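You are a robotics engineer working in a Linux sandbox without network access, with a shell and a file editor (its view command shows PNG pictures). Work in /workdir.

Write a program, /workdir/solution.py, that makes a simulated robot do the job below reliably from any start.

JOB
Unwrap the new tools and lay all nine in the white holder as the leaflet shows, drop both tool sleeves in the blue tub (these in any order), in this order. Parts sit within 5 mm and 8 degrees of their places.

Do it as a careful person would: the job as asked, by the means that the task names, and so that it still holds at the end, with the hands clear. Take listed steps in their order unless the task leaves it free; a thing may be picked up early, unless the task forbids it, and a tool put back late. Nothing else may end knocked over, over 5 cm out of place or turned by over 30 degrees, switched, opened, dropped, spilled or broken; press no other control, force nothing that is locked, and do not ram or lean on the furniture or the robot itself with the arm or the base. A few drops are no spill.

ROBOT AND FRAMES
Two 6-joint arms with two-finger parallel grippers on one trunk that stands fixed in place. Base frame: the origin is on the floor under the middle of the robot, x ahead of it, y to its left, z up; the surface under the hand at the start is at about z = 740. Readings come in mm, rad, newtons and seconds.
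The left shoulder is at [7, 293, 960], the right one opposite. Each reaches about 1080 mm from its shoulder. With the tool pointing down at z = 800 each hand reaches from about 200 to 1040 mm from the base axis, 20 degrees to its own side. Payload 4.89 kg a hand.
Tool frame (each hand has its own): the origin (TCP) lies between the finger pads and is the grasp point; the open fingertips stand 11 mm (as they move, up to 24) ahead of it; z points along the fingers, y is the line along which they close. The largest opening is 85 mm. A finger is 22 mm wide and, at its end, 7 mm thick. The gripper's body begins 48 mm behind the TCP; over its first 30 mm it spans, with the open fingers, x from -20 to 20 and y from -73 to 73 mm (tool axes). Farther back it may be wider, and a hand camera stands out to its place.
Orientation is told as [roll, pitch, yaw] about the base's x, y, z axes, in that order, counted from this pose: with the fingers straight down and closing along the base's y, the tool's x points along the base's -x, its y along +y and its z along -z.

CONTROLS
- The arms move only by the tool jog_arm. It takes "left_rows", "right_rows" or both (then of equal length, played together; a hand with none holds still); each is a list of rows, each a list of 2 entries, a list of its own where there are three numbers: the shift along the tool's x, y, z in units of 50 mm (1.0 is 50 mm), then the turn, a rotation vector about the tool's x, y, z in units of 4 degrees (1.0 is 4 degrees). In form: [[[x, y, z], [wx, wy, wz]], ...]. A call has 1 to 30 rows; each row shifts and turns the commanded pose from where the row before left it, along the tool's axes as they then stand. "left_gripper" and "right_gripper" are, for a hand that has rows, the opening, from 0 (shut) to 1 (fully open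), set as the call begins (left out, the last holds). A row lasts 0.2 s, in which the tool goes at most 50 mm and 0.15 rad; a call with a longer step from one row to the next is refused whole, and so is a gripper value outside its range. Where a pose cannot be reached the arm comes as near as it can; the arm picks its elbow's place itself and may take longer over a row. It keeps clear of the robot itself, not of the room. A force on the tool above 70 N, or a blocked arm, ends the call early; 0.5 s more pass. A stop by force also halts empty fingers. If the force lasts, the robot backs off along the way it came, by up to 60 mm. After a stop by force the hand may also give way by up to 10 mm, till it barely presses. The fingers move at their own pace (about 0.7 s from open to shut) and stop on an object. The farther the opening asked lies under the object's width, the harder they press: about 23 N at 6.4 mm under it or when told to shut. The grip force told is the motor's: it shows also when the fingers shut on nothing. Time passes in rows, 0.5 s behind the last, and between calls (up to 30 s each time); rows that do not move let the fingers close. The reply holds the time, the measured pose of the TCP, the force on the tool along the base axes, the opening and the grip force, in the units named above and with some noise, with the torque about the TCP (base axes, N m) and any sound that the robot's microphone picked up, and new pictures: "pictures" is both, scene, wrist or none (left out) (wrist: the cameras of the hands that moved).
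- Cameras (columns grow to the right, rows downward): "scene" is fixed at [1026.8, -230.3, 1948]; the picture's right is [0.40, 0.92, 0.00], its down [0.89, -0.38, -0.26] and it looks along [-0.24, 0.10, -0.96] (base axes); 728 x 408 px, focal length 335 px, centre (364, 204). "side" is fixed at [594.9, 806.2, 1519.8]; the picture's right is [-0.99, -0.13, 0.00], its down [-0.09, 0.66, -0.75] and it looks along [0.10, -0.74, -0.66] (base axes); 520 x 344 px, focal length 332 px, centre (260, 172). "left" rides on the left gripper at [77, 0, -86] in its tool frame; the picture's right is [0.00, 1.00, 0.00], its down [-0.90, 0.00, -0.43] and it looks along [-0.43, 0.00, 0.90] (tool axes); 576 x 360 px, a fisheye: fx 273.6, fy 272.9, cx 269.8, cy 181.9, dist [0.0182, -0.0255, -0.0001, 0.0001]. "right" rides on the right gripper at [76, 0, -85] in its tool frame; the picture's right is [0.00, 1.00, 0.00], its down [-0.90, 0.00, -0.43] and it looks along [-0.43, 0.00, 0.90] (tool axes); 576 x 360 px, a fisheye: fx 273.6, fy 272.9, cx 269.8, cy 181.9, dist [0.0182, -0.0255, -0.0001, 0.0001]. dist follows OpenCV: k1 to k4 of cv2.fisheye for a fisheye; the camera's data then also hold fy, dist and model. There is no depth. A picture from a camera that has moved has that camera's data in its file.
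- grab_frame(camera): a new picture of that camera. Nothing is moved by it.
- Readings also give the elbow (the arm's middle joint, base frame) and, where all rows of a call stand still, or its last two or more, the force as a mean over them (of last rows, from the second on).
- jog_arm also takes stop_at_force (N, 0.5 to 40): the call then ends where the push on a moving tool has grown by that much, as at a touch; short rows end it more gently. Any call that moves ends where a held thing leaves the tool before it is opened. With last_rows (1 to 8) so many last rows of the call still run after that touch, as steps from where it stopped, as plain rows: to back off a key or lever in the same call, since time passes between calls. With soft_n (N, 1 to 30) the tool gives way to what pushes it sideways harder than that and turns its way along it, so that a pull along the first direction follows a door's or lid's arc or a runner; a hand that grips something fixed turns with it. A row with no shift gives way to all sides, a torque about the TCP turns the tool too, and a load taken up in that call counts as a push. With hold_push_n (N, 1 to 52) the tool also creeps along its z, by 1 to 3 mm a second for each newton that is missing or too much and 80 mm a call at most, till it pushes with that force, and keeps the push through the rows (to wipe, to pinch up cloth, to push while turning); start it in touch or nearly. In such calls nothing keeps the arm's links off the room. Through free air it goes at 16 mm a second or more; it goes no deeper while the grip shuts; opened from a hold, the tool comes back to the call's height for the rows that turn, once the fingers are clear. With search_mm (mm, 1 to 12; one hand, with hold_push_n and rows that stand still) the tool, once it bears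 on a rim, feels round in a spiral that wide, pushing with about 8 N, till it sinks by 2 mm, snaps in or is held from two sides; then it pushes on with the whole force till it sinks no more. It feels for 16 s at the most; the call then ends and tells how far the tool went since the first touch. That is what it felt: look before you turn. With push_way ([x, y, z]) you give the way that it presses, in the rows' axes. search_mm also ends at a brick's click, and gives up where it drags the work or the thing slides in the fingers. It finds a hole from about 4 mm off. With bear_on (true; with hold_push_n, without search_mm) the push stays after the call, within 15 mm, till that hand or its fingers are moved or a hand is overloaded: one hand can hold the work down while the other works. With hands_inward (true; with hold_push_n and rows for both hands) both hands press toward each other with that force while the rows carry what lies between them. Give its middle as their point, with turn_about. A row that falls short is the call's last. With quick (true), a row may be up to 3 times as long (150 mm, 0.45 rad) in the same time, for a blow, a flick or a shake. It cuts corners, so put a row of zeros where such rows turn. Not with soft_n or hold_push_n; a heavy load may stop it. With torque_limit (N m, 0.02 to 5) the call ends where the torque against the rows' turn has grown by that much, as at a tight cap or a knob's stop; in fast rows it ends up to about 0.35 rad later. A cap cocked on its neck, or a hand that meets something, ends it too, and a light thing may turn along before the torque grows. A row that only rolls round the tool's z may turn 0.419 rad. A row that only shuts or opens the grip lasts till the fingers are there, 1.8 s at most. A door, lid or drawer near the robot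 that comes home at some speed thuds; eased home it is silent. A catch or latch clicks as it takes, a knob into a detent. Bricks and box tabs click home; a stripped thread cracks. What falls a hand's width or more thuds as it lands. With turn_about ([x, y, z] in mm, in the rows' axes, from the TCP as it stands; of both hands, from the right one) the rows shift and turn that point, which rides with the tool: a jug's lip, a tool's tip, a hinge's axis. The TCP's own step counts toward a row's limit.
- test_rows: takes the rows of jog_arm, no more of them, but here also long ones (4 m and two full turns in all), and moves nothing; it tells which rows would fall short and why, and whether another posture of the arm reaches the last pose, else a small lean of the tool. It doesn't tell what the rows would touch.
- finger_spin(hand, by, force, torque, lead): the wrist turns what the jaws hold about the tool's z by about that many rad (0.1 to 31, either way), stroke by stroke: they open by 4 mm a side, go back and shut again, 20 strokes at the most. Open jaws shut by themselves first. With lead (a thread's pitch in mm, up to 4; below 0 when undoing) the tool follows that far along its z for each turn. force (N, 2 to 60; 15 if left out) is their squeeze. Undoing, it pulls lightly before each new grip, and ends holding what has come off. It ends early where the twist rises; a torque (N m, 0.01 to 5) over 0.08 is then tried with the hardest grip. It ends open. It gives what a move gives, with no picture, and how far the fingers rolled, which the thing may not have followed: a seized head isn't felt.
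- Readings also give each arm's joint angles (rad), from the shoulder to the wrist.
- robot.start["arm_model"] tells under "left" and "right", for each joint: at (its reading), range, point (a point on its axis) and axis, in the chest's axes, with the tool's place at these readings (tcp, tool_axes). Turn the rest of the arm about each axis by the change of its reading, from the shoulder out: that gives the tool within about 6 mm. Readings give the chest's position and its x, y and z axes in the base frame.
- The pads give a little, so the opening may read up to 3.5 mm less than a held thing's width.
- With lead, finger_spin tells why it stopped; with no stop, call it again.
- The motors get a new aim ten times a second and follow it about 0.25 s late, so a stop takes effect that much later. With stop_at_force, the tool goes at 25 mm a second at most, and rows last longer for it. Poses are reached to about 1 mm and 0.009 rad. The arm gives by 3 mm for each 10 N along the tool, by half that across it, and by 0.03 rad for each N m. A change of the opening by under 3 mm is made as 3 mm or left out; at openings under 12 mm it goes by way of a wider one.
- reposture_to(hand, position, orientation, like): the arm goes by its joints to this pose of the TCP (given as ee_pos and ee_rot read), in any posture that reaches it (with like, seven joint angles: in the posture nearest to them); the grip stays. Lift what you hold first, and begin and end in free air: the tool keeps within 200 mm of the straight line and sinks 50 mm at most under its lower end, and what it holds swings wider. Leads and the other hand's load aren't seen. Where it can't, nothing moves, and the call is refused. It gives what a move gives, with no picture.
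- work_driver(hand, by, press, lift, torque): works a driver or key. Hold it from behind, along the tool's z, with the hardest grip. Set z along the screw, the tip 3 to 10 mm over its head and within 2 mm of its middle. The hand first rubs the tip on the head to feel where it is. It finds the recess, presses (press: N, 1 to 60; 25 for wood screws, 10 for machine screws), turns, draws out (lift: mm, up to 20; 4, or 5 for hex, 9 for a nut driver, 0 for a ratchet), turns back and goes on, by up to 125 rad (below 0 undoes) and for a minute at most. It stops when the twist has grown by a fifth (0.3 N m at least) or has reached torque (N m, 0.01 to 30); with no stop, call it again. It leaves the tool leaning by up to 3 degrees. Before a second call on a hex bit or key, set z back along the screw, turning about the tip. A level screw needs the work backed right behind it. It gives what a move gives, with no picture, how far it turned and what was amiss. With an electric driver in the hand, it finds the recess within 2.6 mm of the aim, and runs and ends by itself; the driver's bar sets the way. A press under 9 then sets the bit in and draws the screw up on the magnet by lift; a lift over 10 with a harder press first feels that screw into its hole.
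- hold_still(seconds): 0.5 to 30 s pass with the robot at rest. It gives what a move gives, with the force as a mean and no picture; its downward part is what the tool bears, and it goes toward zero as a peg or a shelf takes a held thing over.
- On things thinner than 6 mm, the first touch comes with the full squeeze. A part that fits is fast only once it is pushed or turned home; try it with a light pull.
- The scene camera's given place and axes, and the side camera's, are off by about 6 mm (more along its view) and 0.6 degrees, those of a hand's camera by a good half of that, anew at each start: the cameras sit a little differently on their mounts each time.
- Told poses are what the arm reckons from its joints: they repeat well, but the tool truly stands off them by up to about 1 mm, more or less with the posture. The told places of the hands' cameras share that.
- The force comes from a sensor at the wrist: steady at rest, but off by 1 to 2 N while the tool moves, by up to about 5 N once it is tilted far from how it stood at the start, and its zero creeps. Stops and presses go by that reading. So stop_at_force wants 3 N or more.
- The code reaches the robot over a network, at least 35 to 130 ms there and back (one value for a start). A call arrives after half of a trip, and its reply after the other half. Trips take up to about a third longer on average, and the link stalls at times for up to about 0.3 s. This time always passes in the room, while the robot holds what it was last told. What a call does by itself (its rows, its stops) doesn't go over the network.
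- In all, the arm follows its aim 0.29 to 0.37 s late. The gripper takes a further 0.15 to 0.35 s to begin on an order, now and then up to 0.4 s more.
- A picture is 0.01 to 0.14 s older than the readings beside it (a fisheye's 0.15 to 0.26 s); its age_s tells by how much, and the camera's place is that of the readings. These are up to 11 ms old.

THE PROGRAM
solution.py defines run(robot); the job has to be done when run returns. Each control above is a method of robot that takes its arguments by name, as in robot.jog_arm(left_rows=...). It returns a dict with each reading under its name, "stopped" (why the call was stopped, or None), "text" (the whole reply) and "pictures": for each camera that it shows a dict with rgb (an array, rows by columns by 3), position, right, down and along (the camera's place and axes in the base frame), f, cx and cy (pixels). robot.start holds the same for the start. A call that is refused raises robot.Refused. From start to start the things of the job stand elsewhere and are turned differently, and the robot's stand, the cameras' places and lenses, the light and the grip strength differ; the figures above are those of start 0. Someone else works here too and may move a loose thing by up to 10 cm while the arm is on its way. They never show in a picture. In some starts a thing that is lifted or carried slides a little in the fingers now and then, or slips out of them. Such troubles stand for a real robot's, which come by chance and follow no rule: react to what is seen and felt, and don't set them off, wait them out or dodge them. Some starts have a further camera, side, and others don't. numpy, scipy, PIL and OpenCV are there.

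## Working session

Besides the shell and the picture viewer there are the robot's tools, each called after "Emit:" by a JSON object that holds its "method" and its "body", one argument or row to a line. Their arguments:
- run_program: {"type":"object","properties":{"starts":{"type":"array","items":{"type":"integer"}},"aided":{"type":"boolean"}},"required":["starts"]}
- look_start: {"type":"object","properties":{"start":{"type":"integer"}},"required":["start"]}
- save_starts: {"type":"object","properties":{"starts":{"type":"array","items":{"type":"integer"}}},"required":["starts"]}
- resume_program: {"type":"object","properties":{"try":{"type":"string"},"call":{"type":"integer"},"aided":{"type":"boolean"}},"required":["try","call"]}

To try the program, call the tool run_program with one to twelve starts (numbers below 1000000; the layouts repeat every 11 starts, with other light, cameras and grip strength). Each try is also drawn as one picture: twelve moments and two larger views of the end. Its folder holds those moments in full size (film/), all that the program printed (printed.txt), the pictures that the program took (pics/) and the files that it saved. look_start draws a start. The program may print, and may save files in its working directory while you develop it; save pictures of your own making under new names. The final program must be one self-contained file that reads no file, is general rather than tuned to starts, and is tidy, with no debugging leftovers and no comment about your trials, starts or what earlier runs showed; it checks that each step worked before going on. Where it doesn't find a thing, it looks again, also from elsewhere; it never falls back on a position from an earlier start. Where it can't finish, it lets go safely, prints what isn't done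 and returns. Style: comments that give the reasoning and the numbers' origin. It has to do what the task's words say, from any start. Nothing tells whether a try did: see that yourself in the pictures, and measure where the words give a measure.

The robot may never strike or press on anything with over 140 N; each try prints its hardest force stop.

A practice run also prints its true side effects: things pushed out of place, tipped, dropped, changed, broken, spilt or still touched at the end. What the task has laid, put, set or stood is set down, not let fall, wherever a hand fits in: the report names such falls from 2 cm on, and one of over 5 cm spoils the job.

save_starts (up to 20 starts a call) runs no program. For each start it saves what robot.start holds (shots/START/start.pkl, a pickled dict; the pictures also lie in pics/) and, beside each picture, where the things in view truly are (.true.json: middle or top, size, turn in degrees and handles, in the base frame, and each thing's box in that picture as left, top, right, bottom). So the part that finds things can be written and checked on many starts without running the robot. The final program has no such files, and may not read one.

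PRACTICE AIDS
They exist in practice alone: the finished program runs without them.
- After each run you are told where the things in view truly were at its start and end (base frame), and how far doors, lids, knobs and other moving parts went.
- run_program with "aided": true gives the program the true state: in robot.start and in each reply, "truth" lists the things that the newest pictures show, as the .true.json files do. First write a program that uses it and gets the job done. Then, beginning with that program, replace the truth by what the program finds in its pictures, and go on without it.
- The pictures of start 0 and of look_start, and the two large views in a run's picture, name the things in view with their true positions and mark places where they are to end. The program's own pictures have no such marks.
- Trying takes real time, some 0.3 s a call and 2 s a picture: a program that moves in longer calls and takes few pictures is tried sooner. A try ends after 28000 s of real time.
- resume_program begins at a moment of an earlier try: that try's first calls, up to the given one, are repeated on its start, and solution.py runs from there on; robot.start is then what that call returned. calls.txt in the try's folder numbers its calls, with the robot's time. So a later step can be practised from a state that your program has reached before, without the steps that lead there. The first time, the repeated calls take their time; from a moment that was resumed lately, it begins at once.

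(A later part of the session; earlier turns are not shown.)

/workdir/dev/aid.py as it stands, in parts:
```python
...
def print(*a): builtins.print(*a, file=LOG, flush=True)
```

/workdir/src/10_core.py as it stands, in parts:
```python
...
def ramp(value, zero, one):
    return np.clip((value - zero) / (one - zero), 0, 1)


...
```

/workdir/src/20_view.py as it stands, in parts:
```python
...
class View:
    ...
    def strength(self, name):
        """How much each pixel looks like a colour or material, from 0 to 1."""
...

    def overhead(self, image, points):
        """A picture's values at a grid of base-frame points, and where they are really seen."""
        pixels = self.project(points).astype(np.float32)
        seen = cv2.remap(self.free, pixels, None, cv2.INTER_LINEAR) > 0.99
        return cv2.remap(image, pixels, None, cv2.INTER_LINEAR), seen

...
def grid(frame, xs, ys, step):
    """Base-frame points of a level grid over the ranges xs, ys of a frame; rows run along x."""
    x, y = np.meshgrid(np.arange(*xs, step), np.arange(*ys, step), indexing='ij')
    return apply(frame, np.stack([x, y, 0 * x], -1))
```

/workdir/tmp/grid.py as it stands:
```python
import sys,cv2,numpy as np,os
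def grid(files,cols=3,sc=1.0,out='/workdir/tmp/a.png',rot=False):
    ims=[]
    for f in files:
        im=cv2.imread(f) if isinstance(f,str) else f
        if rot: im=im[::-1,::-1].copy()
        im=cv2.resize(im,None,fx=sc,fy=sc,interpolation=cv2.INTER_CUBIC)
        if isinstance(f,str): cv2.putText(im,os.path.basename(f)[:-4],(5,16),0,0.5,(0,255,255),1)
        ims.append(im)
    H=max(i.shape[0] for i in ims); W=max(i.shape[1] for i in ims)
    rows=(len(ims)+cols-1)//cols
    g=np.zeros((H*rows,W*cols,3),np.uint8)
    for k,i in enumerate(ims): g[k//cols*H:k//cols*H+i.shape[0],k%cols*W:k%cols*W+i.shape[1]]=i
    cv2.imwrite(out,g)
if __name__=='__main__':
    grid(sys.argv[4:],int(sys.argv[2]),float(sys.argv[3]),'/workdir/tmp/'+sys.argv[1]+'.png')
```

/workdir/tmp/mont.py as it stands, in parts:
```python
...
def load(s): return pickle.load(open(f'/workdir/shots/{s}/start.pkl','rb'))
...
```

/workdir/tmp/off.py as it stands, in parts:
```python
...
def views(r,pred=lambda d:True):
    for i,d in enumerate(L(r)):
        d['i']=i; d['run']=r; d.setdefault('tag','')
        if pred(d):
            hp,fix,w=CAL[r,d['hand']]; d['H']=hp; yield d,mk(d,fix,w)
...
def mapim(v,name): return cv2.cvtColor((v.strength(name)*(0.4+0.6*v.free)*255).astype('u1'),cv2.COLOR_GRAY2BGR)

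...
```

View /workdir/tmp/a.png

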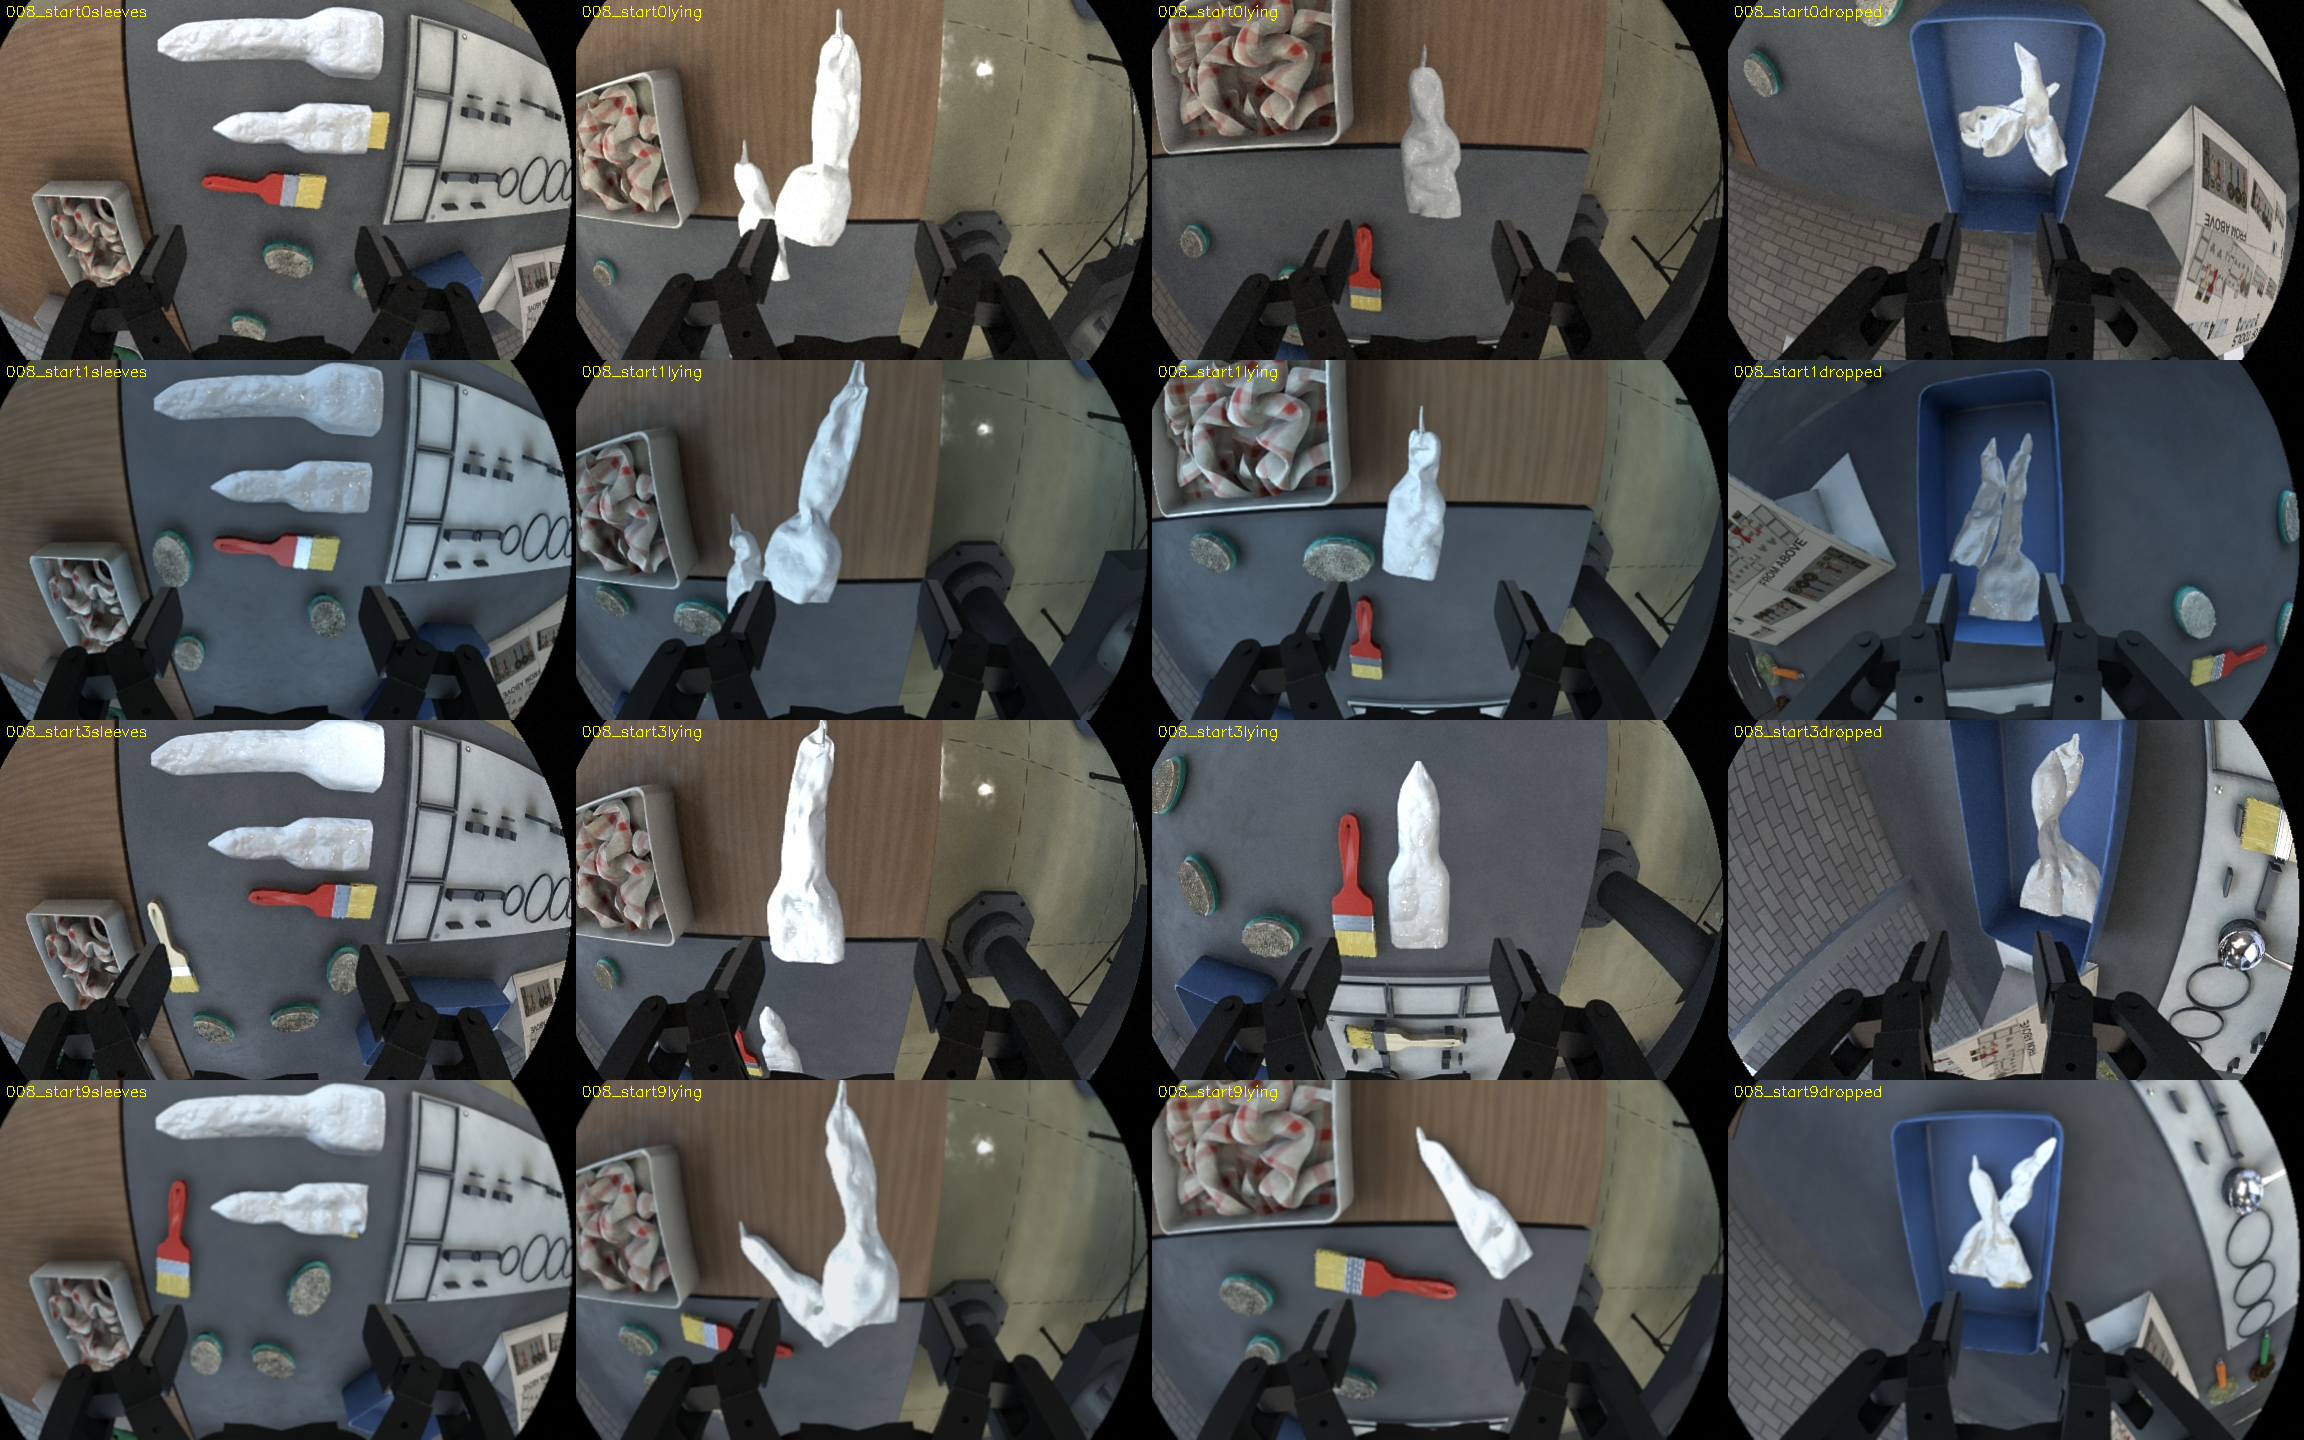

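```bash
cd /workdir; python3 - <<'E'
p='src/20_view.py'; s=open(p).read()
s=s.replace('''    def overhead(''','''    def film(self):
        """A sleeve is colourless and, even in shade, over 1.5 times as bright as the table,
        which makes up the darker part of a picture's colourless pixels."""
        red, _, blue = np.moveaxis(self.rgb, -1, 0)
        level, colourless = np.minimum(red, blue), abs(red - blue) < 0.18 * self.grey
        table = np.percentile(level[(self.free > 0) & colourless], 40)
        return ramp(level / table, 1.25, 1.5) * ramp((red - blue) / (self.grey + 1), 0.25, 0.12)

    def overhead(''',1)
open(p,'w').write(s)
E
cd tmp; cat > t_s.py <<'E'
from off import *
ims=[]
for r in ['008_start0','008_start1','008_start3','008_start9','008_start6','008_start7']:
    n=0
    for d,v in views(r,lambda d:str(d['tag']) in ('sleeves','lying','dropped')):
        if d['tag']=='dropped':
            n+=1
            if n==1: continue
        im=mapim(v,'film'); cv2.putText(im,r+d['tag'],(5,16),0,0.5,(0,255,255),1); ims.append(im)
montage(ims,4,.7)
# mean outline
for r in ['008_start0','008_start1','008_start3','008_start9']:
  for d,v in views(r,lambda d:d['tag']=='sleeves'):
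    H=d['H'].copy(); H[2]=746
    m,seen=v.overhead(v.strength('film'),grid(H,(-150,60),(-600,-300),1.0))
    for a,b in((0,110),(115,210)):
        w=m[a:b].sum(0); i=np.flatnonzero(w>2); print(r,i[0]-600,i[-1]-600,w[i[0]:i[-1]:12].round().astype(int))
E
python3 t_s.py
```

```text
008_start0 -564 -314 [ 8 27 39 45 46 45 45 44 46 45 45 44 45 45 55 69 75 75 76 77 73]
008_start0 -503 -322 [ 5 19 31 35 36 35 34 38 52 58 58 59 59 59 58 35]
008_start1 -563 -314 [ 6 27 39 44 44 44 44 43 45 45 44 45 45 46 56 70 78 79 80 79 75]
008_start1 -503 -321 [ 2 17 29 34 36 35 35 37 51 57 58 59 59 60 60 51]
008_start3 -563 -314 [ 3 27 39 44 45 45 44 45 45 45 45 45 45 46 56 70 75 76 78 79 75]
008_start3 -502 -321 [ 5 19 30 35 36 34 33 37 51 57 58 58 63 61 58 35]
008_start9 -564 -313 [ 4 27 39 45 46 45 45 44 46 45 44 43 44 44 54 68 71 73 74 74 71]
008_start9 -505 -326 [ 3 18 29 34 37 36 35 39 53 59 60 61 62 61 58]
```

View /workdir/tmp/a.png

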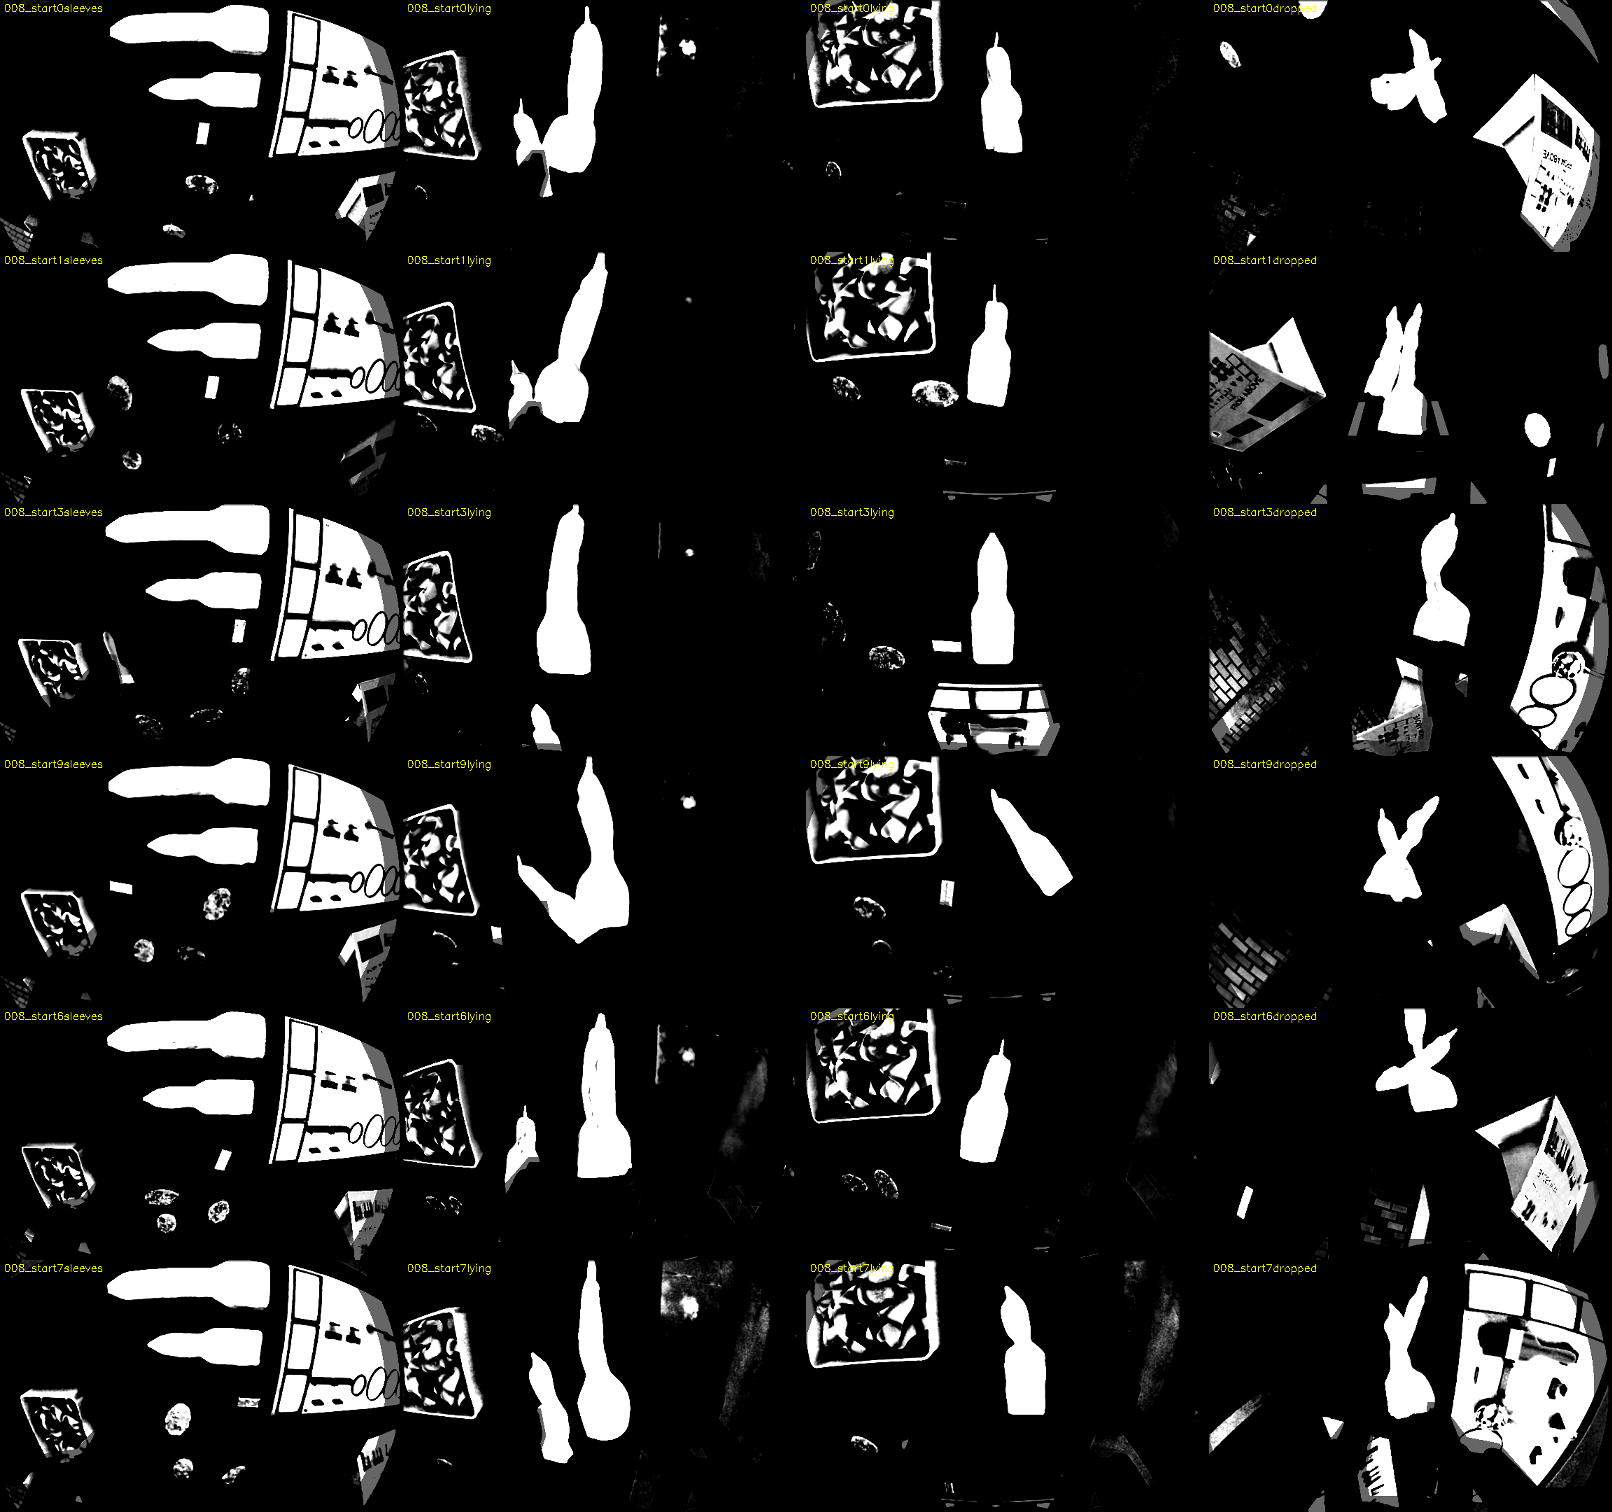

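```bash
cd /workdir/tmp; cat > t_l.py <<'E'
from off import *
ims=[]
for s in (4,0,2):
    d=pickle.load(open(f'/workdir/shots/{s}/start.pkl','rb'))
    for c in ('scene','side'):
        if c in d['pictures']:
            im=d['pictures'][c]['rgb'][...,::-1]
            ims.append(im[40:340,300:650].copy() if c=='scene' else im[40:340,0:350].copy())
montage(ims,3,2)
print(json.load(open('/workdir/shots/4/pics/000_left.true.json'))['things'])
E
python3 t_l.py | cut -c1-1500
```

```text
[{'name': 'blue-handled pot brush', 'centre': [505.0, 470.0, 754.0], 'size': [205.0, 80.0, 33.0], 'yaw': 88.0, 'tilt': 4, 'foot_top_z': [732.0, 777.0], 'box': [404, 47, 511, 123]}, {'name': 'green-handled pot brush', 'centre': [617.0, 519.0, 754.0], 'size': [205.0, 80.0, 33.0], 'yaw': 89.0, 'tilt': 4, 'foot_top_z': [732.0, 777.0], 'box': [422, 123, 512, 178]}, {'name': 'orange-handled pot brush', 'centre': [807.0, 458.0, 754.0], 'size': [205.0, 80.0, 33.0], 'yaw': 95.0, 'tilt': 4, 'foot_top_z': [732.0, 777.0], 'box': [398, 218, 466, 264]}, {'name': 'gravy ladle', 'centre': [513.0, -342.0, 746.0], 'size': [208.0, 55.0, 40.0], 'yaw': 90.0, 'tilt': 13, 'foot_top_z': [703.0, 789.0], 'box': [31, 89, 43, 114]}, {'name': 'cream basting brush', 'centre': [615.0, -307.0, 746.0], 'size': [147.0, 43.0, 12.0], 'yaw': 85.0, 'tilt': 0, 'foot_top_z': [740.0, 752.0], 'box': [50, 143, 61, 168]}, {'name': 'red basting brush', 'centre': [698.0, -314.0, 746.0], 'size': [147.0, 43.0, 12.0], 'yaw': 91.0, 'tilt': 0, 'foot_top_z': [740.0, 752.0], 'box': [22, 180, 69, 202]}, {'name': 'teal vegetable brush', 'centre': [929.0, -277.0, 752.0], 'size': [77.0, 48.0, 24.0], 'yaw': 167.0, 'tilt': 0, 'foot_top_z': [740.0, 764.0]}, {'name': 'teal vegetable brush', 'centre': [791.0, -356.0, 752.0], 'size': [77.0, 48.0, 24.0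], 'yaw': 78.0, 'tilt': 0, 'foot_top_z': [740.0, 764.0], 'box': [30, 216, 58, 242]}, {'name': 'teal vegetable brush', 'centre': [738.0, -458.0, 752.0], 'size': [77.0, 48.0, 24.0], 'yaw': -88
```

View /workdir/tmp/a.png

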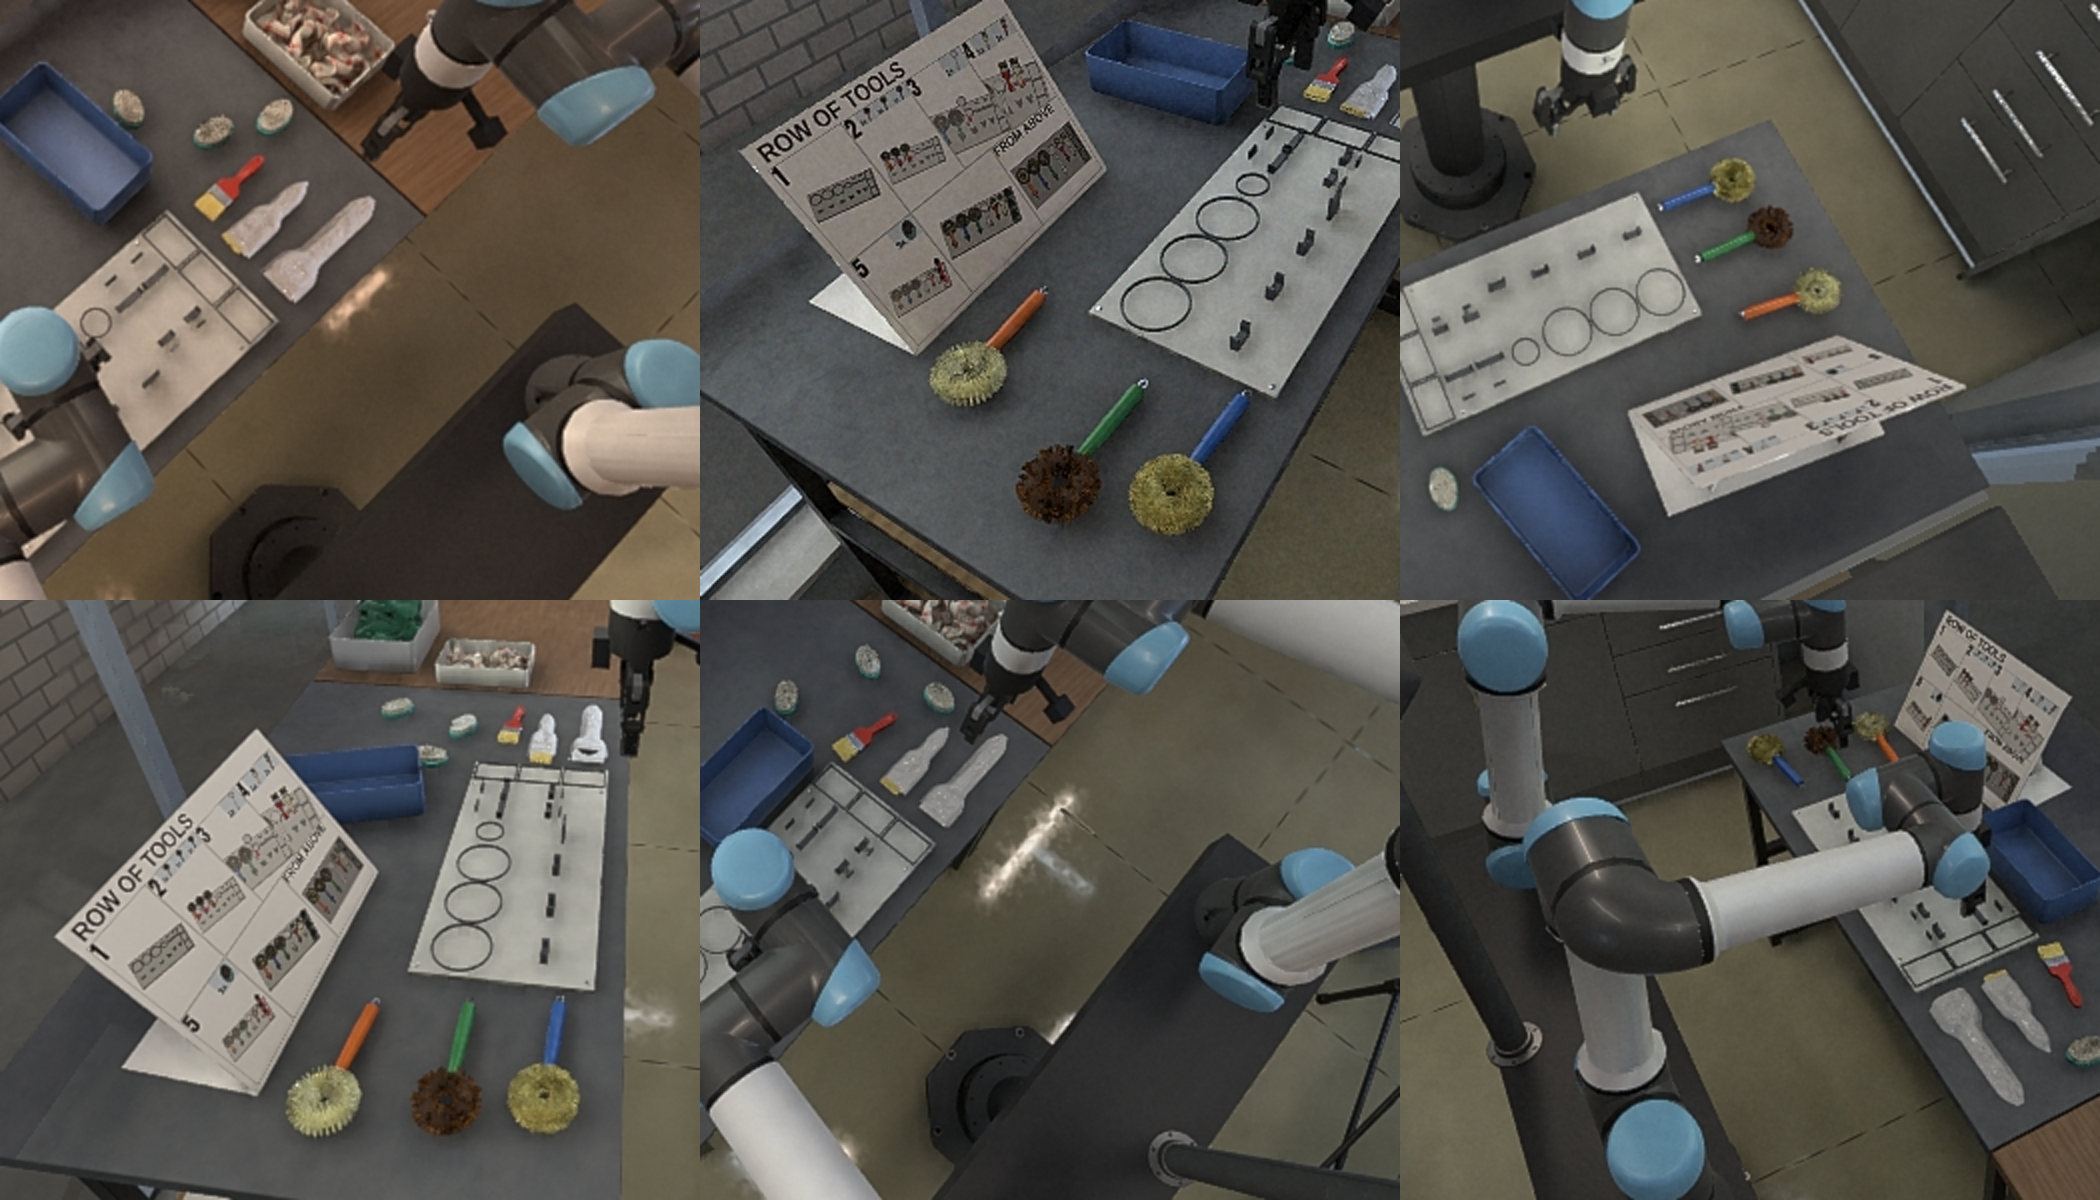

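```bash
cd /workdir; df -h . | tail -1; python3 - <<'E'
import pickle,numpy as np
for s in (0,1,5,13,20):
    d=pickle.load(open(f'shots/{s}/start.pkl','rb'))
    if s==0: print(list(d.keys())); print(d['arm_model']['right'])
    m=d['arm_model']
    print(s,d['chest position'],d['chest axes'][0])
E
cat runs/008_start0/log.txt | grep -E "pinch|lean|tub|dz" | cut -c1-200; grep -h "pinch mid" runs/008_start*/log.txt | cut -c1-220
```

```text
/dev/vda        252G  2.4G   79G   3% /
['stopped', 'text', 't', 'left_ee_pos', 'left_ee_rot', 'left_ft_force', 'left_moment', 'left_width', 'left_finger_force', 'left_joint angles', 'left_elbow', 'right_ee_pos', 'right_ee_rot', 'right_ft_force', 'right_moment', 'right_width', 'right_finger_force', 'right_joint angles', 'right_elbow', 'chest position', 'chest axes', 'pictures', 'arm_model']
{'at': [-0.33458, 0.07051, 0.0, 1.64323, 1.71548, 1.56905, -0.33423], 'range': [[-2.96706, 2.96706], [-1.65806, 1.95477], [0.0, 0.0], [0.03491, 2.86234], [-1.15192, 4.76475], [-2.96706, 2.96706], [-3.05433, 3.05433]], 'point': [[60.0, -420.0, 0.0], [105.3, -289.7, 0.0], [105.3, -289.7, 0.0], [90.6, -423.2, 423.9], [457.1, -550.6, 368.1], [498.8, -430.7, 368.1], [593.5, -463.4, 268.3]], 'axis': [[0.0, 0.0, 1.0], [0.3284, 0.9446, 0.0], [0.0, 0.0, 0.0], [0.3284, 0.9446, 0.0], [-0.3284, -0.9446, 0.0], [-0.9446, 0.3284, -0.0018], [0.0023, 0.0011, -1.0]], 'slides': [False, False, False, False, False, False, False], 'tcp': [593.8, -463.2, 126.2], 'tool_axes': [[-1.0, 0.0004, -0.0023], [0.0004, 1.0, 0.0011], [0.0023, 0.0011, -1.0]]}
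0 [-0.0, 0.0, 960.0] [1.0, 0.0004, 0.0]
1 [0.1, 0.0, 960.2] [1.0, 0.0004, 0.0]
5 [-0.0, 0.2, 959.9] [1.0, 0.0004, 0.0]
13 [0.0, -0.1, 960.0] [1.0, 0.0004, 0.0]
20 [0.0, -0.1, 960.0] [1.0, 0.0004, 0.0]
pinch right t 11.1 p [613.1, -616.5, 765.6] r [0.0, 0.0, 1.571] F [0.0, 0.3, 0.8] M [-0.03, 0.0, 0.01] w 1.6 g 23.2
[pinch] sim 11 real 34
pinch right t 29.9 p [713.2, -560.4, 765.7] r [0.002, -0.002, 1.571] F [-0.3, 0.3, 0.7] M [-0.04, -0.05, 0.01] w 1.6 g 22.4
[pinch] sim 30 real 248
   dz [0.6 0.4 0.9] [0.3, 0.0, 0.2]
   dz [0.8 0.5 0. ] [0.1, 0.0, 1.2]
pinch mid right t 126.8 p [625.8, -787.6, 765.2] r [-0.003, 0.011, 1.565] F [0.4, -0.4, 2.1] M [0.0, 0.06, 0.02] w 1.6 g 23.7
lean 24 804.6490379184773 [ -4.89792209 -23.52391012  18.02043003]
over tub right t 135.0 p [1030.4, -196.8, 948.7] r [-0.082, -0.4, 0.31] F [-0.3, -0.5, 0.3] M [0.02, -0.04, 0.01] w 1.6 g 23.0
in tub right t 137.3 p [1035.1, -192.3, 830.7] r [-0.089, -0.405, 0.312] F [-0.5, -0.3, 0.8] M [0.0, -0.02, 0.0] w 1.6 g 23.1
       blue tub [1054.0, -187.0, 777.0] -163.0 0  
pinch mid right t 152.6 p [708.9, -690.0, 765.5] r [0.002, 0.007, 1.573] F [0.1, -0.1, 0.8] M [0.0, 0.0, 0.0] w 1.6 g 22.8
lean 24 804.6490379184773 [ -4.89792209 -23.52391012  18.02043003]
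over tub right t 160.5 p [1032.5, -191.7, 949.2] r [-0.089, -0.414, 0.312] F [-0.2, -0.3, 0.0] M [0.0, -0.03, 0.02] w 1.6 g 22.5
in tub right t 162.8 p [1036.5, -192.3, 830.6] r [-0.08, -0.403, 0.311] F [-0.3, -0.5, 0.3] M [0.04, -0.04, 0.01] w 1.6 g 22.6
       blue tub [1054.0, -187.0, 777.0] -163.0 0  
pinch mid right t 126.8 p [625.8, -787.6, 765.2] r [-0.003, 0.011, 1.565] F [0.4, -0.4, 2.1] M [0.0, 0.06, 0.02] w 1.6 g 23.7
pinch mid right t 152.6 p [708.9, -690.0, 765.5] r [0.002, 0.007, 1.573] F [0.1, -0.1, 0.8] M [0.0, 0.0, 0.0] w 1.6 g 22.8
pinch mid right t 121.5 p [579.6, -641.4, 765.9] r [-0.002, 0.0, 1.569] F [0.1, 0.3, 0.1] M [-0.05, 0.0, 0.0] w 1.6 g 21.5
pinch mid right t 148.8 p [668.3, -538.8, 765.6] r [0.0, -0.004, 1.567] F [-0.2, -0.1, 0.2] M [-0.01, -0.05, 0.0] w 1.9 g 4.7
pinch mid right t 113.4 p [691.6, -584.6, 765.0] r [0.002, -0.002, 1.574] F [-0.7, 0.2, 1.1] M [-0.03, -0.09, 0.01] w 2.0 g 9.8
pinch mid right t 138.4 p [762.8, -274.6, 766.1] r [0.004, 0.003, 1.569] F [-0.6, -0.5, 0.4] M [0.07, -0.09, -0.01] w 1.5 g 43.2
pinch mid right t 126.7 p [649.8, -783.4, 765.6] r [0.0, 0.005, 1.564] F [0.7, -0.3, 1.0] M [0.04, 0.1, 0.02] w 1.5 g 26.4
pinch mid right t 153.2 p [767.5, -693.8, 765.1] r [-0.003, 0.002, 1.573] F [0.2, -0.5, 0.5] M [0.08, 0.05, 0.04] w 1.5 g 24.9
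pinch mid right t 120.6 p [659.4, -580.7, 765.5] r [0.0, 0.005, 1.571] F [0.0, 0.2, 0.8] M [-0.02, -0.01, 0.02] w 1.4 g 41.9
pinch mid right t 146.8 p [727.0, -495.5, 765.8] r [0.002, 0.002, 1.578] F [0.4, 0.6, 0.1] M [-0.08, 0.05, 0.0] w 1.4 g 42.1
pinch mid right t 103.5 p [559.3, -736.9, 765.2] r [-0.002, -0.002, 1.57] F [0.0, 0.4, 0.2] M [-0.06, -0.01, 0.0] w 1.6 g 39.8
pinch mid right t 129.1 p [625.6, -644.6, 776.6] r [-0.005, 0.0, 1.572] F [-0.4, 0.5, 16.4] M [0.03, -0.05, 0.0] w 1.6 g 39.9
```

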